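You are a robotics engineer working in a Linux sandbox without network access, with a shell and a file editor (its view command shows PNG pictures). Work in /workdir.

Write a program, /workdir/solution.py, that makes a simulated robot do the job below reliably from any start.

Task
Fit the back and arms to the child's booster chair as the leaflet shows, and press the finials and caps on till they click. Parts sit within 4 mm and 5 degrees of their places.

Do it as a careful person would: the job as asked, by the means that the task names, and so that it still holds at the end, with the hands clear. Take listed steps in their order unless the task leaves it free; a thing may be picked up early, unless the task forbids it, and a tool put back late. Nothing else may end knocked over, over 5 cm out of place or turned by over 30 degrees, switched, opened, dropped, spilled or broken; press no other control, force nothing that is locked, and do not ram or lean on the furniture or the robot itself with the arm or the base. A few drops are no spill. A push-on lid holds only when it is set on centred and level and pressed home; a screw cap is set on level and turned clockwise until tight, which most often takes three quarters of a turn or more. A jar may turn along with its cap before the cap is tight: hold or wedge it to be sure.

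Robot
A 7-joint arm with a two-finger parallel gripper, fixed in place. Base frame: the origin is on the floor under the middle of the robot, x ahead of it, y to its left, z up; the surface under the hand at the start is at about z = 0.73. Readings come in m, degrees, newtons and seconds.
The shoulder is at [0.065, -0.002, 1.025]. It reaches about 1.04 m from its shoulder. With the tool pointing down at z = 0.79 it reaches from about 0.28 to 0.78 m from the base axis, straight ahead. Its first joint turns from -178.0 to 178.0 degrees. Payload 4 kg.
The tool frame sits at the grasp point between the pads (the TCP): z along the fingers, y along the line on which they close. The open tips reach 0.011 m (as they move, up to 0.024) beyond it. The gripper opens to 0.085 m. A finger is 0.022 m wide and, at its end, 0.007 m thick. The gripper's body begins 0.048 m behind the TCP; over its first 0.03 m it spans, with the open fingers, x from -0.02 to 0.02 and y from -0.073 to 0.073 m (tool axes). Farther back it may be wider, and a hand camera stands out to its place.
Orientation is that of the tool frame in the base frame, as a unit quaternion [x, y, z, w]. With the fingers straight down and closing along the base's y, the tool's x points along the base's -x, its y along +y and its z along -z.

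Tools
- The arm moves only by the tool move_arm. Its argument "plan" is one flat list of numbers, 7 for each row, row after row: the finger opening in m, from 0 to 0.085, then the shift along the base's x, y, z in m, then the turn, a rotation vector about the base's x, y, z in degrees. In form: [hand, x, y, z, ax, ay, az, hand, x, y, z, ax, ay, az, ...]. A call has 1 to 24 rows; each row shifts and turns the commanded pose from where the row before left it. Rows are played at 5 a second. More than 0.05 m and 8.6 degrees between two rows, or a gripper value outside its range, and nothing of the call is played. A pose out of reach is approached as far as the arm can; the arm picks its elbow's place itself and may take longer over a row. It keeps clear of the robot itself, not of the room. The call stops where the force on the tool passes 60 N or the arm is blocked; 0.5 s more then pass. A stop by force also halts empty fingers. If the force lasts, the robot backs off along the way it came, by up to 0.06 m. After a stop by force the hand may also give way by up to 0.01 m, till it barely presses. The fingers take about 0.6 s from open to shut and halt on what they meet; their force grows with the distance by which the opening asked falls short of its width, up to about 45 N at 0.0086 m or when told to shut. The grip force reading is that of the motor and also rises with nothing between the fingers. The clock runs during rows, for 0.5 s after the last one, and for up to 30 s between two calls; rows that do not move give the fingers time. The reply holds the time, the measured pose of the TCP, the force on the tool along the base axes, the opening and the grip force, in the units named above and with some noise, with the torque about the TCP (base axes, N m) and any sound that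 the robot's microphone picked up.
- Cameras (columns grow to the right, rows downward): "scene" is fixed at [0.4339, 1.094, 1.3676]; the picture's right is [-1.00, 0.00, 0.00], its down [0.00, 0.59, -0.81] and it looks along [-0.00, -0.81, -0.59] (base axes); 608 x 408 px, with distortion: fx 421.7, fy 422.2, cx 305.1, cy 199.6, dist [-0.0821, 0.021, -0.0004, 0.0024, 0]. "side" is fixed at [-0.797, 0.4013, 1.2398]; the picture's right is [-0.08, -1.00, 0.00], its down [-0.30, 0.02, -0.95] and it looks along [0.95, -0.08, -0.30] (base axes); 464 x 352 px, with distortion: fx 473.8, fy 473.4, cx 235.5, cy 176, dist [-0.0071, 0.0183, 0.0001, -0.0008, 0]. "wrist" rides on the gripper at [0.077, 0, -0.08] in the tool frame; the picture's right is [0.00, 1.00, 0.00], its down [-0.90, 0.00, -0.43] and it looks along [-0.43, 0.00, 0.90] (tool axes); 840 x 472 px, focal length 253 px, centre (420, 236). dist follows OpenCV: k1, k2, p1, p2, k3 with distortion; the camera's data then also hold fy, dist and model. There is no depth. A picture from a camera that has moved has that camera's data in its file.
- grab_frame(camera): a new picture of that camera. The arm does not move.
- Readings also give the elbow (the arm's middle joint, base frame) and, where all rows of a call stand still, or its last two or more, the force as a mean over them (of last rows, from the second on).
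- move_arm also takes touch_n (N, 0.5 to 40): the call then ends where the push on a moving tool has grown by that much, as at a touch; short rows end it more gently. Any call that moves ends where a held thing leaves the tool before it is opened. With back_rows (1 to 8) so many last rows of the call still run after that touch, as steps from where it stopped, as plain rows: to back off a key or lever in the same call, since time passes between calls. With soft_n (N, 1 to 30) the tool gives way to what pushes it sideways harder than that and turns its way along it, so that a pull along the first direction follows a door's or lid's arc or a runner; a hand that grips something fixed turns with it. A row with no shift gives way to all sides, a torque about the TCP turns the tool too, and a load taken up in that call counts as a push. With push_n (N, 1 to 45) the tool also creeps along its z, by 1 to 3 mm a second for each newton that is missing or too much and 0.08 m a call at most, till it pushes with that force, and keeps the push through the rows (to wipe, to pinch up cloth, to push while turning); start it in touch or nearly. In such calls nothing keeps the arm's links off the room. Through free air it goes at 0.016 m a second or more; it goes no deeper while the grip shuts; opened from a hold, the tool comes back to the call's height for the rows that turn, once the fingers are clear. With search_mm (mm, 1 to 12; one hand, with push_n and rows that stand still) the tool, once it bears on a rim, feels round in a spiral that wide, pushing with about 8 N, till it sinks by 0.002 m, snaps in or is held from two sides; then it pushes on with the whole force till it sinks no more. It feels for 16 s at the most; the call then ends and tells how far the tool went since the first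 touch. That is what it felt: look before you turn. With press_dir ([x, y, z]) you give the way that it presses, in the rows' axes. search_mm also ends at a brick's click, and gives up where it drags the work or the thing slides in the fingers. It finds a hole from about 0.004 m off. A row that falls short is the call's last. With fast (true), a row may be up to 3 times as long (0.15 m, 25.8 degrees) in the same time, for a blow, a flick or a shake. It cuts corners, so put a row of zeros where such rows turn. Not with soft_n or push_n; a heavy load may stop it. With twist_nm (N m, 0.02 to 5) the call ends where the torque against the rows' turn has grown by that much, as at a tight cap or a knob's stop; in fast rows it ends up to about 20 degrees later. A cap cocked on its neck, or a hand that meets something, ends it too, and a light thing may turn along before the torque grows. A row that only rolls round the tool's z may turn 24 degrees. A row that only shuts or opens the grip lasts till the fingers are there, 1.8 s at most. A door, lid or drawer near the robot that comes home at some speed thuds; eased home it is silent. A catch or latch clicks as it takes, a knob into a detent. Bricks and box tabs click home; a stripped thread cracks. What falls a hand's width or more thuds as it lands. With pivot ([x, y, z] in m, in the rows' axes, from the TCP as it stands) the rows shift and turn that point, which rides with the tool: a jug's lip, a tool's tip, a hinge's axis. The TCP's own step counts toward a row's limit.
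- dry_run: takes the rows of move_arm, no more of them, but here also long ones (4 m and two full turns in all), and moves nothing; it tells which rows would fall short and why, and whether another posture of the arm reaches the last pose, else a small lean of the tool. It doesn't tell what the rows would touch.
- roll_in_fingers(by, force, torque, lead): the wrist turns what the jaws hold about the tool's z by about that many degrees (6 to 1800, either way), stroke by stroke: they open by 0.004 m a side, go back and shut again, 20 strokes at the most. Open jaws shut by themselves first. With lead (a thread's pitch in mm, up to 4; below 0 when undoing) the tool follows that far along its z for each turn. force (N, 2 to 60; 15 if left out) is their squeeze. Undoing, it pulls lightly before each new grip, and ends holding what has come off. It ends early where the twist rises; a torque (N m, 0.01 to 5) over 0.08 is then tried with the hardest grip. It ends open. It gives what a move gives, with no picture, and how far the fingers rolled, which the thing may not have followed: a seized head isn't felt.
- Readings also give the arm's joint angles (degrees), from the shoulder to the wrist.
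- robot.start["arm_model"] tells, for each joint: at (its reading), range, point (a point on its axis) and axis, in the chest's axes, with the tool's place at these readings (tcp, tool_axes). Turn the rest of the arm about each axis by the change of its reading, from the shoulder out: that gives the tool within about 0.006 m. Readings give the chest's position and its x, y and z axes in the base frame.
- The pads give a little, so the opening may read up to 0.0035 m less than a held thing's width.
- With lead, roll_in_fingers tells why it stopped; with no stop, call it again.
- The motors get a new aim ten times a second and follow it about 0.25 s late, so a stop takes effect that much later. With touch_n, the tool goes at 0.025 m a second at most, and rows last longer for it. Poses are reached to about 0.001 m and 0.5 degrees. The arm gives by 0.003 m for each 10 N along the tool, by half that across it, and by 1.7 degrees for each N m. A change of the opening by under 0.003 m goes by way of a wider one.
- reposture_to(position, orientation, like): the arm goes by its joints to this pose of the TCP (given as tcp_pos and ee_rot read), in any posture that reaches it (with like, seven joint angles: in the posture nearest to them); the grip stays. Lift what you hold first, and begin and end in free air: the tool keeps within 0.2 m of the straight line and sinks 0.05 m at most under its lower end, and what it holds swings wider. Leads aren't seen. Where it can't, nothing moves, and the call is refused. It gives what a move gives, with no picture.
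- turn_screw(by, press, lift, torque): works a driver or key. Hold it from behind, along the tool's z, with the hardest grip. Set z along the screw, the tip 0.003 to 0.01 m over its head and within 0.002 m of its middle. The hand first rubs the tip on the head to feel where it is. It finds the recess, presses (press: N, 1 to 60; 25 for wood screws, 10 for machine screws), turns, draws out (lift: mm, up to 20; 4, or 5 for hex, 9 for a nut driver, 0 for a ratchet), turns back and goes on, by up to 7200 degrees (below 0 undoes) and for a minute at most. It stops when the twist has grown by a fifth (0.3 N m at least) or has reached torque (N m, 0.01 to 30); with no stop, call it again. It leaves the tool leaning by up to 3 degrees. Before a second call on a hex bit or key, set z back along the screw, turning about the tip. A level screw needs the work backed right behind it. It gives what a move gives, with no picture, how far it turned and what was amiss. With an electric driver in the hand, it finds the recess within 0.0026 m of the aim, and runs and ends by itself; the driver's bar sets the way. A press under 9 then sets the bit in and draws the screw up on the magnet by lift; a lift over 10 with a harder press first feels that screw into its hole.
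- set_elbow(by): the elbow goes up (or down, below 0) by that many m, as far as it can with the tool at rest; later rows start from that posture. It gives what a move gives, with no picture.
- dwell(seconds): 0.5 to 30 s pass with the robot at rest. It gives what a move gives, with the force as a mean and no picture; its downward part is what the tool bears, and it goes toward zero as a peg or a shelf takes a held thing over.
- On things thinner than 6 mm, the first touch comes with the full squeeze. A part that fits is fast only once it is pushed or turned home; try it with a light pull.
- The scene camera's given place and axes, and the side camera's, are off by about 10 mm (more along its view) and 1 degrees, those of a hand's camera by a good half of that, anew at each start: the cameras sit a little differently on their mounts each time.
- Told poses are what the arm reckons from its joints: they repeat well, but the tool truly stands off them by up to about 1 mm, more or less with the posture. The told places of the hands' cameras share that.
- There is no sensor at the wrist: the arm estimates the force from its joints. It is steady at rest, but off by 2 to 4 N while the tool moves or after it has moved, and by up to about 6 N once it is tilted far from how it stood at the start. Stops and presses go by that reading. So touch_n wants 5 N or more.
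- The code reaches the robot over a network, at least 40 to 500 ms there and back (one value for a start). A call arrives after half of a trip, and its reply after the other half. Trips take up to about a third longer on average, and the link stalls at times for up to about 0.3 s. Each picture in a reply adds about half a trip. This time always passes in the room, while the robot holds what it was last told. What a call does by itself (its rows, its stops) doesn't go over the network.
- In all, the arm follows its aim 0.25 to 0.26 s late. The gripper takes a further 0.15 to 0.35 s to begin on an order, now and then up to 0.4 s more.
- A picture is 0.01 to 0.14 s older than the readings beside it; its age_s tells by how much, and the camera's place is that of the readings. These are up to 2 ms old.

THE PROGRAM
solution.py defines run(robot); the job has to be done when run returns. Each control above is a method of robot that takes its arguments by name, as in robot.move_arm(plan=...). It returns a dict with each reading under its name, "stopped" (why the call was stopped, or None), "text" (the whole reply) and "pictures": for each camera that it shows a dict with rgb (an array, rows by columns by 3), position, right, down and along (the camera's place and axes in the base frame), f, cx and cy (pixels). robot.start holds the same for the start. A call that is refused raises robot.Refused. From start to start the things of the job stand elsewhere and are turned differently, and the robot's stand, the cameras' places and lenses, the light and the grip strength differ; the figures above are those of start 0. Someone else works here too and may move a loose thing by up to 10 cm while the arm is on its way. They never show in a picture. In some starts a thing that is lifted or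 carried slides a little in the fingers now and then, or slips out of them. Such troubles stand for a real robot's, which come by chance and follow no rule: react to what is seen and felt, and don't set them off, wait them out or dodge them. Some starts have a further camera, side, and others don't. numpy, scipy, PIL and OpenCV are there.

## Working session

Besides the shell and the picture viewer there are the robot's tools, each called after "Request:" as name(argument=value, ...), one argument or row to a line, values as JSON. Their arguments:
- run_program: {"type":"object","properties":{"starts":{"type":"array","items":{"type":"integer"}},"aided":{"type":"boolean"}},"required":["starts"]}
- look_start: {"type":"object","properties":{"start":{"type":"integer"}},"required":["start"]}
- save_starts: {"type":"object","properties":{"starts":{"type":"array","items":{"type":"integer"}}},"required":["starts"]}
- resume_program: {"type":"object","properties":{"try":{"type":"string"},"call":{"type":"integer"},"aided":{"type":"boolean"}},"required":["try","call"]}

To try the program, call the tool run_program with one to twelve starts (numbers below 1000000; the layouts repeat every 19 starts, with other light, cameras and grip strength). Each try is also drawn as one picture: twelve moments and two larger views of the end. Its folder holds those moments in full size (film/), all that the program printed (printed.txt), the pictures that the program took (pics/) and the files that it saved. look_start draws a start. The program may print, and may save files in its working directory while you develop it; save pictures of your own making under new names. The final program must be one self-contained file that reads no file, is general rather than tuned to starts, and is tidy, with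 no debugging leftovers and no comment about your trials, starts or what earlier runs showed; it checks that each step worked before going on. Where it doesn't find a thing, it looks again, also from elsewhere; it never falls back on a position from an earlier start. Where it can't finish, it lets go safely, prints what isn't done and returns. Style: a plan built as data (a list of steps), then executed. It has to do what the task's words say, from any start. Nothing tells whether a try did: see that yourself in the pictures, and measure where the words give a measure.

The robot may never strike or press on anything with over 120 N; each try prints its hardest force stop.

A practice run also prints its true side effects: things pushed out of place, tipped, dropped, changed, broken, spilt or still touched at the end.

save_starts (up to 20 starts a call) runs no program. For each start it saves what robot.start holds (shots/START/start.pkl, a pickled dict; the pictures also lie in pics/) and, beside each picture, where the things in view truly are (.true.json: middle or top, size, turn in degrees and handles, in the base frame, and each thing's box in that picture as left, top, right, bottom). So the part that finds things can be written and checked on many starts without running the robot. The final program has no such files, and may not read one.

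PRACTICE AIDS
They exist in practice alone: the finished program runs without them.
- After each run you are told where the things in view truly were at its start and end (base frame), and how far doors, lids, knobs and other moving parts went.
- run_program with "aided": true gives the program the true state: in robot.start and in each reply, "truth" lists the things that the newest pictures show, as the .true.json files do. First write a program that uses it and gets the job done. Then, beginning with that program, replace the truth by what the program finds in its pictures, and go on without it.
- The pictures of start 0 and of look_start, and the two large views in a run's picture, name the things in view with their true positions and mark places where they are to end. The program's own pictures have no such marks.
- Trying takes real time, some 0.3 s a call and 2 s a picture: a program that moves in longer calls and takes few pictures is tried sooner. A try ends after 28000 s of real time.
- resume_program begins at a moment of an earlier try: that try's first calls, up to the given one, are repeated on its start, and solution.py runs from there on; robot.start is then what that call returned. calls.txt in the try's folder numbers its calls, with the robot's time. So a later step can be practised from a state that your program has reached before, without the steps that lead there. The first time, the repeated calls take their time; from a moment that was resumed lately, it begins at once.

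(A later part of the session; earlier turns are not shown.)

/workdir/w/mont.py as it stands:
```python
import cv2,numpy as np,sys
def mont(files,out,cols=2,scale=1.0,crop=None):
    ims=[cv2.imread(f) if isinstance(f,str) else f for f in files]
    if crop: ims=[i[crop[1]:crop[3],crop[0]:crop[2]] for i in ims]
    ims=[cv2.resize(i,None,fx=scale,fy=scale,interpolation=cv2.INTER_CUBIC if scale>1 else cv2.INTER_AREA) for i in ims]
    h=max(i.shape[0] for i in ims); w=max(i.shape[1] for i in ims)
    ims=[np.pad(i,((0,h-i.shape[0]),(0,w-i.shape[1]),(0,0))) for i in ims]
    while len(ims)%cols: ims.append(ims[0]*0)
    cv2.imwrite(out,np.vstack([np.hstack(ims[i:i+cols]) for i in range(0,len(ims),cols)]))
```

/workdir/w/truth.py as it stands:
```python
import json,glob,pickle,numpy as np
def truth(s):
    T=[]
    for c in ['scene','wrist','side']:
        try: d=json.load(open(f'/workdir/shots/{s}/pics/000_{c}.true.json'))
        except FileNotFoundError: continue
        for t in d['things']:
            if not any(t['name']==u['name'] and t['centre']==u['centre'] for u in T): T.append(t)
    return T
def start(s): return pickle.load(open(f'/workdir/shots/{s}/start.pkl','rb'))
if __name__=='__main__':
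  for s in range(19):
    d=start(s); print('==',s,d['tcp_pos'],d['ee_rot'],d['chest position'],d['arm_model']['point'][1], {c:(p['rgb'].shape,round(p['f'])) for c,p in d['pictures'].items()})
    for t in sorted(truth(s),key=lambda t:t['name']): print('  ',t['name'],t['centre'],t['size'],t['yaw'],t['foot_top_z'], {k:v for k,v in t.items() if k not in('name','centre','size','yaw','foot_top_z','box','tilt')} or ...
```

```bash
cd /workdir; ls; wc -l src/*.py w/tail.py w/lib.py
```

```text
pics
runs
shots
solution.py
src
start0
w
  149 src/a_core.py
  177 src/b_shapes.py
   41 src/c_parts.py
  186 src/d_view.py
  128 src/e_arm.py
  196 src/f_world.py
  127 src/g_plan.py
  188 src/h_job.py
  101 w/tail.py
   61 w/lib.py
 1354 total
```

```bash
cd /workdir; cat src/a_core.py src/b_shapes.py src/c_parts.py
```

```text
from collections import namedtuple

import cv2
import numpy as np
from scipy import ndimage
from scipy.spatial.transform import Rotation

UP = np.array([0.0, 0.0, 1.0])
DOWN = np.diag([1.0, -1.0, -1.0])
MM = 0.001


class Trouble(Exception):
    """A step did not work out."""


class Slipped(Trouble):
    """The part is no longer between the fingers."""


# --------------------------------------------------------------------------- geometry

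def heading(degrees):
    a = np.radians(degrees)
    return np.stack([np.cos(a), np.sin(a), np.zeros_like(a)], -1)


def bearing(v):
    return np.degrees(np.arctan2(v[..., 1], v[..., 0]))


def wrap(degrees):
    return (degrees + 180.0) % 360.0 - 180.0


def norm(v):
    return np.linalg.norm(v, axis=-1)


def dot(a, b):
    return (a * b).sum(-1)


def unit(v):
    return v / np.maximum(norm(v), 1e-12)[..., None]


def apart(a, b):
    """Level distance between two places."""
    return norm(a[..., :2] - b[..., :2])


def at_height(p, z):
    return np.array([p[0], p[1], z], float)


def turn(vector):
    """Rotation matrix of a rotation vector in degrees."""
    return cv2.Rodrigues(np.radians(np.asarray(vector, float)))[0]


def turn_between(a, b):
    """Rotation vector (degrees, base axes) that takes orientation a to b."""
    return Rotation.from_matrix(b @ a.T).as_rotvec(degrees=True)


def turn_onto(a, b):
    """The least rotation that takes direction a to direction b."""
    axis = np.cross(a, b)
    return turn(unit(axis) * np.degrees(np.arctan2(norm(axis), a @ b)))


def hand(yaw, pitch=0.0, roll=0.0):
    """Fingers down, camera toward yaw; pitch swings the tips to the camera's side, roll to tool y."""
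    angles = np.stack(np.broadcast_arrays(yaw, -roll, -pitch), -1)
    return Rotation.from_euler("ZXY", angles, degrees=True).as_matrix() @ DOWN


class Pose:
    """A place with an orientation, or an array of them."""

    def __init__(self, p=(0, 0, 0), R=None):
        self.p = np.array(p, float)
        self.R = np.eye(3) if R is None else np.array(R, float)

    @classmethod
    def flat(cls, p, yaw):
        return cls(p, turn([0, 0, yaw]))

    @property
    def yaw(self):
        return bearing(self.R[:, 0])

    @property
    def lean(self):
        return float(np.degrees(np.arccos(np.clip(self.R[2, 2], -1, 1))))

    def __call__(self, points):
        return np.asarray(points, float) @ self.R.T + self.p

    def __mul__(self, other):
        return Pose((self.R @ other.p[..., None])[..., 0] + self.p, self.R @ other.R)

    def __getitem__(self, index):
        return Pose(self.p[index], self.R[index])

    def inverse(self):
        return Pose(-self.R.T @ self.p, self.R.T)

    def local(self, points):
        return (np.asarray(points, float) - self.p) @ self.R

    def shifted(self, d):
        return Pose(self.p + d, self.R)

    def raised(self, dz):
        return self.shifted(np.multiply.outer(dz, UP))

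    def nudged(self, d):
        """Moved by d[:3] (m) and turned by d[3:] (degrees), both in its own axes."""
        return self * Pose(d[:3], turn(d[3:6]))

    def turned(self, rotation, about):
        return Pose(about + rotation @ (self.p - about), rotation @ self.R)

    def carry(self, balls):
        """Balls (x, y, z, radius) given in this frame, in the outer one."""
        centres = balls[:, :3] @ self.R.swapaxes(-1, -2) + self.p[..., None, :]
        return np.concatenate([centres, np.broadcast_to(balls[:, 3:], centres.shape[:-1] + (1,))], -1)


def gather(poses):
    return Pose([pose.p for pose in poses], [pose.R for pose in poses])


def rod(a, b, radius):
    """A row of balls from a to b."""
    count = int(np.ceil(norm(np.subtract(a, b)) / radius)) + 1
    return np.column_stack([np.linspace(a, b, count), np.full(count, radius)])


def behind(balls, eye, points):
    """Which of the points the balls hide from the eye."""
    to, rays = balls[:, :3] - eye, points - eye
    along = unit(rays) @ to.T
    grazing = np.sqrt(np.maximum(dot(to, to) - balls[:, 3] ** 2, 1e-9))
    return ((along > grazing) & (along < norm(rays)[..., None])).any(-1)


# --------------------------------------------------------------------------- shapes

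# What sets a surface off from the table's wood, as weights of red, green and blue.
PALE, RED, LIGHT = np.array([-1.0, 0.0, 1.0]), np.array([1.0, -1.0, 0.0]), np.full(3, 0.5)
DARK = -LIGHT


def rim_edges(points, outward, eye):
    """Normals of the planes through the eye that touch a level rim at these points."""
    normals = unit(np.cross(np.cross(UP, outward), points - eye))
    return normals * np.sign((normals * outward).sum(1, keepdims=True))


class Lathe:
    """A turned solid round z, from (height, radius) pairs in mm."""

    def __init__(self, tint, profile):
        self.tint = tint
        self.z, self.r = np.array(profile, float).T * MM
        heights = np.linspace(self.z[0] + 0.004, self.z[-1] - 0.004, int(np.ptp(self.z) / 0.006) + 1)
        self.balls = np.array([[0, 0, z, self.radius(z + np.linspace(-3, 3, 7) * MM).max()] for z in heights])

    def radius(self, z):
        return np.interp(z, self.z, self.r)

    def distance(self, p):
        side = np.hypot(p[..., 0], p[..., 1]) - self.radius(p[..., 2])
        end = np.maximum(self.z[0] - p[..., 2], p[..., 2] - self.z[-1])
        return np.where((side > 0) & (end > 0), np.hypot(side, end), np.maximum(side, end))

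    def edges(self, eye):
        """Points and normals of the outline as seen from the eye."""
        z = np.arange(self.z[0] + 0.0005, self.z[-1], 0.0025)
        r = self.radius(z)
        slope = (self.radius(z + 1e-5) - r) / 1e-5
        cosine = (r + slope * (eye[2] - z)) / max(np.hypot(eye[0], eye[1]), 1e-6)
        z, r, slope, angle = (v[abs(cosine) < 1] for v in (z, r, slope, np.degrees(np.arccos(cosine.clip(-1, 1)))))
        points, normals = [], []
        for side in (-1, 1):
            out = heading(bearing(eye) + side * angle)
            points.append(out * r[:, None] + np.outer(z, UP))
            normals.append(unit(out - np.outer(slope, UP)))
        out = heading(np.arange(0.0, 360.0, 15.0) + bearing(eye))
        for height, radius in zip(self.z, self.r):
            points.append(out * radius + height * UP)
            normals.append(rim_edges(points[-1], out, eye))
        points, normals = np.vstack(points), np.vstack(normals)
        beside = points + 0.00025 * normals
        along = unit(beside - eye)[:, None] * (0.1 * np.linspace(-1, 1, 61) ** 3)[:, None]
        outer = self.distance(beside[:, None] + along).min(1) > 0.00015
        return points[outer], normals[outer]


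class Slab:
    """A board with round corners; sizes in mm. With solid, its sides are tinted like its top."""

    def __init__(self, tint, length, width, low, high, corner, middle=(0, 0), solid=False):
        self.tint, self.solid = tint, solid
        self.half = np.array([length, width, high - low]) * MM / 2
        self.middle = np.array([*middle, (low + high) / 2]) * MM
        core, points, outward = self.half[:2] - corner * MM, [], []
        for quarter, signs in enumerate([(1, 1), (-1, 1), (-1, -1), (1, -1)]):
            a, b = np.r_[core * signs, 0], np.r_[core * (-signs[1], signs[0]), 0]
            straight = np.linspace(a, b, int(norm(a - b) / 0.004) + 2)
            points += [a] * 3 + list(straight)
            outward += list(heading(90.0 * quarter + np.r_[22, 45, 68, np.full(len(straight), 90)]))
        self.outward = np.array(outward)
        self.rim = np.array(points) + self.outward * corner * MM + self.middle
        radius = 1.2 * self.half.min()
        counts = np.maximum(np.round(self.half / radius * 1.3), 1).astype(int)
        steps = [np.linspace(-1, 1, n) * max(h - self.half.min(), 0) if h > radius else [0.0]
                 for h, n in zip(self.half, np.maximum(counts, 2))]
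        grid = np.stack(np.meshgrid(*steps), -1).reshape(-1, 3) + self.middle
        self.balls = np.column_stack([grid, np.full(len(grid), radius)])

    def distance(self, p):
        out = abs(p - self.middle) - self.half
        return np.linalg.norm(np.maximum(out, 0), axis=-1) + np.minimum(out.max(-1), 0)

    def edges(self, eye):
        facing = ((eye - self.rim) * self.outward).sum(1) > 0
        above = np.sign(eye[2] - self.middle[2])
        points = self.rim + np.outer(np.where(facing & self.solid, -above, above), UP) * self.half[2]
        return points, rim_edges(points, self.outward, eye)


class Shoulder:
    """The near rim of a step on a turned part, which shows by its shading alone; sizes in mm."""
    tint = np.zeros(3)

    def __init__(self, z, radius):
        self.z, self.radius = z * MM, radius * MM

    def edges(self, eye):
        out = heading(np.arange(-70.0, 71.0, 10.0) + bearing(eye))[:15 * int(eye[2] > self.z)]
        points = self.z * UP + self.radius * out
        return points, rim_edges(points, out, eye)


class Hole:
    """The mouth of a hole in an upper face; sizes in mm."""
    tint = DARK

    def __init__(self, x, y, z, diameter):
        self.middle, self.radius = np.array([x, y, z]) * MM, diameter * MM / 2

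    def edges(self, eye):
        out = heading(np.arange(0.0, 360.0, 15.0))[:24 * int(eye[2] > self.middle[2])]
        points = self.middle + self.radius * out
        return points, rim_edges(points, out, eye)


def sign(tint, length, width, z, inset, outset, middle=(0, 0), count=32):
    """What to search for: (inner point, outer point, tint) round an outline; sizes in mm."""
    slab = Slab(tint, length, width, z, z + 1, min(length, width) / 2 if length == width else 2, middle)
    way = np.r_[0, np.cumsum(np.linalg.norm(np.diff(slab.rim, axis=0), axis=1))]
    return [(slab.rim[i] - inset * MM * slab.outward[i], slab.rim[i] + outset * MM * slab.outward[i], tint)
            for i in np.searchsorted(way, (np.arange(count) + 0.5) / count * way[-1])]


class Kind:
    """The shape of a part in its own axes; its signs look the same after a turn by period (0: by any).

    stages are the heights over its place (mm) at which it is lined up on its way down."""

    def __init__(self, name, solids, marks=(), signs=(), period=0, grip=None, stages=()):
        self.name, self.solids, self.marks, self.signs, self.period = name, solids, list(marks), signs, period
        self.balls, self.grip, self.stages = solids[0].balls, grip, np.array(stages) * MM

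    def distance(self, points):
        return np.min([solid.distance(points) for solid in self.solids], axis=0)

    def edges(self, eye):
        found = [(*piece.edges(eye), piece.tint) for piece in self.solids + self.marks if piece.tint is not None]
        return (np.vstack([f[0] for f in found]), np.vstack([f[1] for f in found]),
                np.vstack([np.tile(f[2], (len(f[0]), 1)) for f in found]))


CAMERA = np.array([0.077, 0.0, -0.08])


def fingertip(gap):
    """How far the fingertips stand beyond the TCP at this opening."""
    return float(np.interp(gap, [0.0, 0.02, 0.04, 0.06, 0.085], [0.0243, 0.0238, 0.022, 0.0185, 0.011]))


class Grip:
    """Ways to take a part, as the tool in the part's axes, and the spins that leave the part alike.

    The pads meet it at this height, bite short of the fingertips (mm). A grasp may be rolled to one
    side; the part then turns flat to the pads, which gives the hold."""

    def __init__(self, width, height, bite, places=(0,), yaws=(0,), roll=0, spins=range(0, 360, 15)):
        self.width, self.opening = width * MM, (width + 18) * MM
        self.spins = gather([Pose.flat((0, 0, 0), spin) for spin in spins])
        x, yaw, pitch, side = (v.ravel() for v in np.meshgrid(places, yaws, (0, 10, -10, 20, -20, 30), (0, 1, -1)[:3 if roll else 1]))
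        points, depth = np.column_stack([x, 0 * x, 0 * x + height]) * MM, fingertip(self.width) - bite * MM
        self.grasps, self.holds = (Pose(points - depth * R[..., 2], R) for R in (hand(yaw, pitch, side * roll), hand(yaw, pitch)))
        self.costs = (pitch / 20) ** 2 + ((x - places[0]) / 50) ** 2 + 2 * side ** 2


def hand_balls(gap):
    """The gripper, its camera and the wrist as balls in the tool's axes."""
    tip, inner, shut = fingertip(gap), gap / 2, 1 - gap / 0.085
    balls = [rod((0, -0.016, -0.07), (0, 0.016, -0.07), 0.022), rod((0, 0, -0.108), (0, 0, -0.14), 0.041),
             rod((0, 0, -0.17), (0, 0, -0.31), 0.047), rod((0.056, -0.032, -0.15), (0.056, 0.032, -0.15), 0.02),
             [[-0.04, 0, -0.097, 0.027], [0.055, 0, -0.112, 0.012], [0.083, 0, -0.092, 0.023]]]
    for side in (-1, 1):
        knuckle = (0, side * (0.06 - 0.007 * shut), -0.088 + 0.024 * shut)
        balls += [rod((0, side * (inner + 0.021), tip - 0.049), knuckle, 0.012), rod(knuckle, (0, side * 0.03, -0.085), 0.012)]
        for x in (-1, 1):
            balls += [rod((x * 0.007, side * (inner + 0.004), tip - 0.004), (x * 0.007, side * (inner + 0.004), tip - 0.02), 0.0042),
                      rod((x * 0.005, side * (inner + 0.008), tip - 0.026), (x * 0.005, side * (inner + 0.008), tip - 0.034), 0.008),
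                      rod((x * 0.01, side * (inner + 0.011), tip - 0.043), (x * 0.01, side * 0.013, -0.075), 0.0095)]
    return np.vstack(balls)


# --------------------------------------------------------------------------- the kit

TABLE, RACK_TOP, SEAT_TOP = 0.73, 0.755, 0.776
POST_FOOT = [(-20, 4.5), (-18, 6), (0, 6), (0.01, 9.6), (4, 10.4), (9, 10.9), (14, 8.2), (22, 10.8), (31, 11.4),
             (38, 11.3), (52, 9.7), (63, 8.3), (68, 10.5), (74.99, 11.9)]
BACK_POST = Kind("back post", [Lathe(PALE, POST_FOOT + [(75, 7.6), (151, 7.6), (151.01, 5), (192.5, 5), (197, 2.6)])],
                 [Shoulder(75, 11.9), Shoulder(151, 7.6)], grip=Grip(15, 145, 10), stages=(40, 23.5))
ARM_POST = Kind("arm post", [Lathe(PALE, POST_FOOT + [(75, 5), (95.6, 5), (99.6, 2.7)])],
                [Shoulder(75, 11.9)], grip=Grip(10, 87, 8), stages=(40, 23.5))
SPINDLE = Kind("spindle", [Lathe(PALE, [(-20, 3), (-18, 4), (0, 4.1), (18, 5.9), (30, 6.8), (55, 7.1), (70, 6.8),
                                        (110, 5.3), (145, 4.1), (152, 4), (162.7, 1.8)])],
               grip=Grip(9.2, 136, 10), stages=(40, 23.5))
FINIAL = Kind("finial", [Lathe(RED, [(0, 7.6), (2, 9.6), (5, 10.6), (10, 11.1), (14, 10.7), (17, 9.6), (19.5, 7.3), (21, 3.5)])],
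              signs=sign(2.5 * RED, 22, 22, 10, 8, 11, count=8), grip=Grip(22, 10, 7), stages=(28, 15))
CAP = Kind("cap", [Lathe(DARK, [(0, 10.4), (12, 10.5), (15, 9), (16.5, 4)])],
           signs=sign(1.8 * DARK, 21, 21, 8, 6, 10, count=8), grip=Grip(21, 9, 6), stages=(28, 16))
ARMREST = Kind("armrest", [Slab(LIGHT, 195, 29.3, 0, 11.7, 9.4)], [Hole(81.7, 0, 12, 15.2), Hole(-68.1, 0, 12, 10.2)],
               sign(3 * LIGHT, 195, 29, 12, 6, 6, count=40), 180,
               Grip(30, 6, 4, (5, 20, -12, -30, -50), (0, 180), 7, (0,)), stages=(138, 126, 85, 29))
RAIL = Kind("crest rail", [Slab(RED, 248.5, 19, 1.2, 33.5, 5.7, solid=True)], [Hole(x, 0, 34, 9.7) for x in (-108, 108)],
            sign(2.5 * RED, 249, 19, 24, 8, 16, count=40), 180,
            Grip(20, 22, 10, (0, 25, -25, -50), roll=14, spins=(0, 180)), stages=(62, 50, 16))
SEAT = Kind("seat", [Slab(LIGHT, 258.4, 228.3, -46, -1, 16), Slab(PALE, 174.3, 168.3, 0, 10, 5, (0, -18.1), solid=True)],
            [Hole(36 * i, 92, 0, 15 if abs(i) == 3 else 12) for i in range(-3, 4)] + [Hole(x, -58, 0, 15) for x in (-108, 108)],
            sign(2.5 * PALE, 172, 171, 8, 12, 12), 90)
RACK = Kind("rack", [Slab(None, 237, 84, -25, 0, 2)], period=360)
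RACK_HOLES = [(BACK_POST, 100, 24), (BACK_POST, 100, -24), (ARM_POST, -100, 24), (ARM_POST, -100, -24),
              (SPINDLE, 50, 24), (SPINDLE, 0, 24), (SPINDLE, -50, -24), (SPINDLE, 0, -24), (SPINDLE, 50, -24)]


def rack_signs(filled):
    """Pale pegs at the holes that are filled, dark mouths at the others, on a greenish board."""
    signs = sign(-8 * RED, 237, 84, 0, 8, 12, count=12)
    for (kind, x, y), full in zip(RACK_HOLES, filled):
        if full:
            signs += [s for z in (24, 56) for s in sign(3 * PALE, 10, 10, z, 5, 17, (x, y), 3)]
        else:
            signs += sign(2 * DARK, 10, 10, 0, 5, 9, (x, y), 4)
    return signs
```

```bash
cd /workdir; cat src/d_view.py src/e_arm.py
```

```text
# --------------------------------------------------------------------------- pictures

class View:
    """A picture with its colours relative to the table's wood, and the camera that took it."""

    def __init__(self, picture, mount=np.zeros(6), tool=None, gap=0.0):
        axes = np.column_stack([picture["right"], picture["down"], picture["along"]])
        self.told = Pose(picture["position"], Rotation.from_matrix(axes).as_matrix())
        self.pose = self.told.nudged(mount)
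        self.focal = np.array([picture["f"], picture.get("fy", picture["f"])], float)
        self.middle = np.array([picture["cx"], picture["cy"]], float) - 0.5
        self.dist = np.array(picture["dist"], float) if "dist" in picture else None
        self.tool = tool
        rgb = cv2.GaussianBlur(np.asarray(picture["rgb"], np.float32), (0, 0), 0.8)
        self.colour = rgb / self.wood(rgb[::4, ::4].reshape(-1, 3))
        self.slopes = [cv2.Sobel(self.colour, cv2.CV_32F, *d, ksize=1) / 2 for d in ((1, 0), (0, 1))]
        self.free = np.ones(rgb.shape[:2], np.float32)
        if tool is not None:
            balls = tool.carry(hand_balls(gap)) + [0, 0, 0, 0.001 if mount.any() else 0.005]
            balls = balls[np.linalg.norm(balls[:, :3] - self.pose.p, axis=1) > balls[:, 3] + 0.02]
            grid = np.stack(np.meshgrid(*[np.arange(1.5, n, 4) for n in rgb.shape[1::-1]]), -1)
            covered = behind(balls, self.pose.p, self.pose.p + self.rays(grid))
            self.free = cv2.resize(1 - covered.astype(np.float32), rgb.shape[1::-1])

    @staticmethod
    def wood(colours):
        r, g, b = (colours + 4).T
        orange = (r > 50) & (r > 1.4 * b) & (r > 1.1 * g) & (r < 1.8 * g) & (g > 1.1 * b)
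        return np.median(colours[orange] if orange.sum() > 50 else colours, axis=0).astype(np.float32) + 1

    def pixels(self, points):
        c = self.pose.local(points)
        xy = c[..., :2] / np.maximum(c[..., 2:], 1e-3)
        if self.dist is not None:
            k1, k2, p1, p2, k3 = self.dist
            x, y = xy[..., 0], xy[..., 1]
            r2 = np.minimum(x * x + y * y, 1.5)
            xy = xy * (1 + r2 * (k1 + r2 * (k2 + r2 * k3)))[..., None] + np.stack(
                [2 * p1 * x * y + p2 * (r2 + 2 * x * x), p1 * (r2 + 2 * y * y) + 2 * p2 * x * y], -1)
        return xy * self.focal + self.middle

    def rays(self, pixels):
        xy = (np.asarray(pixels, float) - self.middle) / self.focal
        return np.concatenate([xy, np.ones(xy.shape[:-1] + (1,))], -1) @ self.pose.R.T

    @staticmethod
    def sample(image, pixels, outside=cv2.BORDER_CONSTANT):
        flat = np.clip(pixels, -1e4, 1e4).reshape(-1, 2).astype(np.float32)
        grid = np.concatenate([flat, np.zeros((512 - len(flat) % 512, 2), np.float32)]).reshape(-1, 512, 2)
        values = cv2.remap(image, grid, None, cv2.INTER_LINEAR, borderMode=outside)
        return values.reshape((-1,) + image.shape[2:])[:len(flat)].reshape(pixels.shape[:-1] + image.shape[2:])

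    def shows(self, pixels):
        return self.sample(self.free, pixels) > 0.99

    def colours(self, points):
        """The colours at these places, and whether each is in sight."""
        pixels = self.pixels(points)
        return self.sample(self.colour, pixels), self.shows(pixels)

    def match(self, kind, pose, reach, hidden, floor, shade):
        """Looks across the outline of a part for edges of its tint; by shade, any edge along it counts too.

        Gives for each outline point in sight its place, the pixels that it moves for a step along
        each base axis, the pixels to the edge found, and how clear that edge is (0 to 1)."""
        points, normals, tints = kind.edges(pose.local(self.pose.p))
        points, normals = pose(points), normals @ pose.R.T
        pixels = self.pixels(points)
        keep = np.zeros(len(points), bool)
        keep[np.unique(np.round(pixels / 2), axis=0, return_index=True)[1]] = True
        keep &= self.shows(pixels) & (points[:, 2] > floor) & (tints.any(1) | (shade > 0))
        if hidden is not None and len(hidden):
            keep &= ~behind(hidden, self.pose.p, points)
        points, normals, tints, pixels = points[keep], normals[keep], tints[keep], pixels[keep]
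        across = (normals @ self.pose.R)[:, :2]
        scale = self.focal[0] / self.pose.local(points)[:, 2] / np.maximum(np.linalg.norm(across, axis=1), 0.2)
        across, span, steps = unit(across), np.clip(reach * scale, 2.0, 20.0), np.linspace(-1, 1, 33)
        places = pixels[:, None] + across[:, None] * np.outer(span, steps)[..., None]
        (right, down), (x, y) = (self.sample(slope, places) for slope in self.slopes), across.T[..., None, None]
        over, along = right * x + down * y, right * y - down * x
        fall = np.maximum(-dot(over, tints[:, None]), 0) + shade * np.maximum(abs(over @ LIGHT) - abs(along @ LIGHT), 0)
        fall *= self.shows(places) / (self.sample(self.colour, places).mean((1, 2))[:, None] + 0.15)
        peak = (fall[:, 1:-1] >= fall[:, :-2]) & (fall[:, 1:-1] > fall[:, 2:])
        best = (np.minimum(fall[:, 1:-1], 0.25) * peak * (1 - 0.6 * steps[1:-1] ** 2)).argmax(1)
        a, b, c = (fall[np.arange(len(fall)), best + i] for i in range(3))
        offset = (steps[best + 1] + np.clip((c - a) / np.maximum(4 * b - 2 * a - 2 * c, 1e-6), -0.5, 0.5) / 16) * span
        clear = np.clip((b - 0.02) / 0.05, 0, 1) * peak[np.arange(len(fall)), best]
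        return points, normals * scale[:, None], offset, clear, span


class Fit:
    """The pose at which a part's outline lies on the edges in some views.

    doubt is how far the guess may be off along and about the axes of frame (m, degrees), by default
    the part's own; with mount, the camera's place on the hand is put right as well."""

    def __init__(self, kind, guess, views, doubt, reach=0.006, hidden=None, floor=0.0, mount=None, frame=None, shade=0.0):
        self.pose, self.frame, self.mount = guess, frame or guess, mount
        place = self.frame.inverse() * guess
        doubt = np.r_[doubt, np.zeros(6) if mount is None else [0.006] * 3 + [0.7] * 3]
        moved = np.r_[np.zeros(6), np.zeros(6) if mount is None else mount]
        for reach in (*np.geomspace(reach, 0.0012, 5), 0.0012):
            found = [self.rows(kind, view, reach, hidden, floor, shade) for view in views]
            rows, offset, clear, span = (np.concatenate(column) for column in zip(*found))
            upright = np.minimum(abs(rows[:, :3] @ self.frame.R[2]) * MM, 1.0) ** 2
            rows, prior = rows * doubt, moved / np.where(doubt > 0, doubt, 1)
            step, left = np.zeros(12), offset
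            for width in (1.0, 0.5, 0.3, 0.25):
                weight = clear / (1 + (left / (width * span)) ** 2) ** 2
                info = rows.T @ (rows * weight[:, None]) + np.eye(12)
                step = np.linalg.solve(info, rows.T @ (weight * offset) - prior)
                left = offset - rows @ step
            moved = moved + step * doubt
            self.frame = self.frame.nudged(step[:6] * doubt[:6])
            self.pose = self.frame * place
            if mount is not None:
                self.mount = moved[6:]
                for view in views:
                    view.pose = view.told.nudged(self.mount)
        self.count, found = len(left), clear * (abs(left) < np.maximum(0.5 * span, 1.0))
        self.support = found.sum() / max(self.count, 20)
        self.ends = found @ upright / (upright.sum() + 2)
        self.spread = np.sqrt(np.diag(np.linalg.inv(info)))[:6] * doubt[:6]

    def rows(self, kind, view, *how):
        points, push, *rest = view.match(kind, self.pose, *how)
        rows = [np.hstack([push @ frame.R, np.radians(np.cross(points - frame.p, push)) @ frame.R]) * sign
                for frame, sign in ((self.frame, 1), (view.pose, -1))]
        return np.hstack(rows), *rest


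class Chart:
    """What some views show on level planes, on a square grid."""

    def __init__(self, views, middle, half, cell):
        self.views, self.cell, self.corner, self.layers = views, cell, np.asarray(middle[:2], float) - half, {}
        steps = np.arange(int(2 * half / cell) + 1) * cell
        self.xy = np.stack(np.meshgrid(steps, steps), -1) + self.corner

    def points(self, z):
        return np.dstack([self.xy, np.full(self.xy.shape[:2], z)])

    def read(self, grid, points):
        return View.sample(grid, (points[..., :2] - self.corner) / self.cell, cv2.BORDER_REPLICATE)

    def stack(self, z):
        """The log colours in each view, NaN where it shows nothing."""
        seen = [view.colours(self.points(z)) for view in self.views]
        return np.array([np.where(shown[..., None], np.log((c + 0.15) / 1.15), np.nan) for c, shown in seen], np.float32)

    def layer(self, z):
        """The median over the views; the table's colour where none shows anything."""
        key = round(z / 0.004)
        if key not in self.layers:
            stack = np.sort(self.stack(z), axis=0)
            count = np.isfinite(stack).sum(0, keepdims=True)
            middle = sum(np.take_along_axis(stack, np.maximum(i, 0), 0)[0] for i in ((count - 1) // 2, count // 2)) / 2
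            self.layers[key] = np.nan_to_num(middle)
        return self.layers[key]

    def search(self, signs, z, period, allowed=True, most=4):
        """The level poses at height z where the signs show best, as (score up to 1, pose)."""
        pad = int(max(norm(outer[:2]) for _, outer, _ in signs) / self.cell) + 2
        size, planes = len(self.xy), {}

        def shifted(point, tint, R):
            key = (round(point[2] / 0.004), *tint)
            if key not in planes:
                planes[key] = np.pad(self.layer(z + point[2]) @ tint.astype(np.float32), pad, "edge")
            x, y = pad + np.round((R @ point)[:2] / self.cell).astype(int)
            return planes[key][y:y + size, x:x + size]

        best, yaws = np.zeros((size, size), np.float32), np.zeros((size, size))
        for yaw in np.arange(0, max(period, 1), 4.0):
            R = turn([0, 0, yaw])
            score = sum(np.clip(shifted(a, tint, R) - shifted(b, tint, R), -0.5, 1) for a, b, tint in signs) / len(signs)
            yaws[score > best] = yaw
            best = np.maximum(best, score)
        best, found = best * allowed, []
        while len(found) < most and best.max() > 0.3:
            at = np.unravel_index(cv2.GaussianBlur(best, (3, 3), 0).argmax(), best.shape)
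            found.append((float(best[at]), Pose.flat(at_height(self.xy[at], z), yaws[at])))
            best[np.linalg.norm(self.xy - self.xy[at], axis=-1) < 0.02] = 0
        return found


# --------------------------------------------------------------------------- the arm

class Kinematics:
    """The arm as shoulder, elbow and wrist, with the elbow straight up."""

    def __init__(self, start):
        model = start["arm_model"]
        points = np.array(model["point"]) + start["chest position"]
        self.shoulder = at_height(points[0], points[1][2])
        self.upper = norm(points[3] - points[1])
        self.fore = norm(points[5] - points[3])
        self.tool = norm(np.array(model["tcp"]) + start["chest position"] - points[5])

    def outward(self, p):
        return bearing(p - self.shoulder)

    def polar(self, pose):
        """A tool pose as bearing and radius from the shoulder, height, yaw from that bearing, pitch and roll."""
        yaw, roll, pitch = Rotation.from_matrix(pose.R @ DOWN).as_euler("ZXY", degrees=True)
        out = self.outward(pose.p)
        return np.array([out, apart(pose.p, self.shoulder), pose.p[2], wrap(yaw - out), -pitch, -roll])

    def pose(self, polar):
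        out, radius, z, yaw, pitch, roll = np.array(polar, float).T
        place = at_height(self.shoulder, 0) + radius[..., None] * heading(out)
        return Pose(place, hand(out + yaw, pitch, roll)).raised(z)

    def wrist(self, pose):
        return pose.p - self.tool * pose.R[..., 2] - self.shoulder

    def joints(self, pose):
        z, w, a, b = pose.R[..., 2], self.wrist(pose), self.upper, self.fore
        bend = np.arccos(np.clip((dot(w, w) - a * a - b * b) / (2 * a * b), -1, 1))
        lift = np.arctan2(norm(w[..., :2]), w[..., 2]) - np.arctan2(b * np.sin(bend), a + b * np.cos(bend))
        out, left, slope = heading(bearing(w)), heading(bearing(w) + 90), (lift + bend)[..., None]
        along, under = np.sin(slope) * out + np.cos(slope) * UP, np.cos(slope) * out - np.sin(slope) * UP
        swivel = np.arctan2(-dot(z, left), dot(z, under))
        hinge = np.cos(swivel)[..., None] * left + np.sin(swivel)[..., None] * under
        spin = np.arctan2(dot(pose.R[..., 0], hinge), -dot(pose.R[..., 1], hinge))
        tilt = np.arccos(np.clip(dot(z, along), -1, 1))
        return np.array([bearing(w), *np.degrees([lift, 0 * lift, bend, swivel, tilt, spin])])

    def slack(self, pose):
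        """How far the pose is from the nearest limit: 1 or more is easy, under 0 is not to be tried."""
        q, spare = self.joints(pose), self.upper + self.fore - 0.008 - norm(self.wrist(pose))
        return np.min([spare / 0.03, (138 - q[3]) / 10, (q[5] - 12) / 12, (112 - q[5]) / 8,
                       (100 - abs(q[4])) / 30, (160 - abs(q[6])) / 20], axis=0)


class Arm:
    """Straight moves of the tool, with the commanded pose (aim) kept in step with the robot's."""

    def __init__(self, robot):
        self.robot, self.kin, self.reply = robot, Kinematics(robot.start), robot.start
        self.aim, self.opening, self.clicks = self.pose, min(self.gap, 0.085), 0

    @property
    def pose(self):
        return Pose(self.reply["tcp_pos"], Rotation.from_quat(self.reply["ee_rot"]).as_matrix())

    @property
    def force(self):
        return np.array(self.reply.get("mean force", self.reply["force"]), float)

    @property
    def gap(self):
        return self.reply["finger_gap"]

    def play(self, rows, **options):
        """Plays rows of (shift, turn); gives why it stopped early, or None."""
        for i in range(0, len(rows), 24):
            plan = [float(v) for row in rows[i:i + 24] for v in (self.opening, *row)]
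            self.reply = self.robot.move_arm(plan=plan, **options)
            self.clicks += "click" in self.reply["text"]
            stop = self.reply["stopped"] or next((key for key in self.reply if key.startswith("out of reach")), None)
            if stop:
                self.aim = self.pose
                if "left the tool" in stop:
                    raise Slipped("the part slipped out of the fingers")
                return stop
        return None

    def rows_through(self, poses, step, swing):
        rows = []
        for pose in poses:
            shift, rotation = pose.p - self.aim.p, turn_between(self.aim.R, pose.R)
            count = int(max(1, np.ceil(norm(shift) / step), np.ceil(norm(rotation) / swing)))
            rows += [np.r_[shift, rotation] / count] * count
            self.aim = pose
        return rows

    def move(self, *poses, step=0.049):
        stop = self.play(self.rows_through(poses, step, 8.5))
        if stop:
            raise Trouble(f"a move ended early ({stop})")

    def feel(self, *poses, newtons=8.0, step=0.004):
        """Moves slowly through the poses; True if it touched something on the way."""
        return self.play(self.rows_through(poses, step, 2.0), touch_n=newtons) is not None

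    def grip(self, opening):
        self.opening = float(np.clip(opening, 0.0, 0.085))
        self.play([np.zeros(6)])

    def picture(self, camera="wrist"):
        reply = self.robot.grab_frame(camera=camera)
        self.reply = {**self.reply, **reply}
        return reply["pictures"][camera]

    def raise_elbow(self):
        """Brings the elbow back up if it has wandered to one side."""
        left = heading(bearing(self.kin.wrist(self.pose)) + 90)
        if abs((self.reply["elbow"] - self.kin.shoulder) @ left) > 0.08:
            self.reply = self.robot.set_elbow(by=0.15)
            self.aim = self.pose

    def face(self, outward):
        """Draws the hand in, swings it to that side and only there unwinds the joints."""
        now = self.kin.polar(self.aim)
        self.move(self.kin.pose([now[0], 0.33, 1.07, *now[3:]]))
        self.raise_elbow()
        self.move(*self.kin.pose([[now[0] + a, 0.33, 1.07, *now[3:]] for a in np.linspace(0, wrap(outward - now[0]), 6)]))
        pose = self.kin.pose([outward, 0.33, 1.07, 0, 0, 0])
        self.reply = self.robot.reposture_to(position=pose.p.tolist(), like=self.kin.joints(pose).tolist(),
                                             orientation=Rotation.from_matrix(pose.R).as_quat().tolist())
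        self.aim = self.pose if self.reply["stopped"] else pose
```

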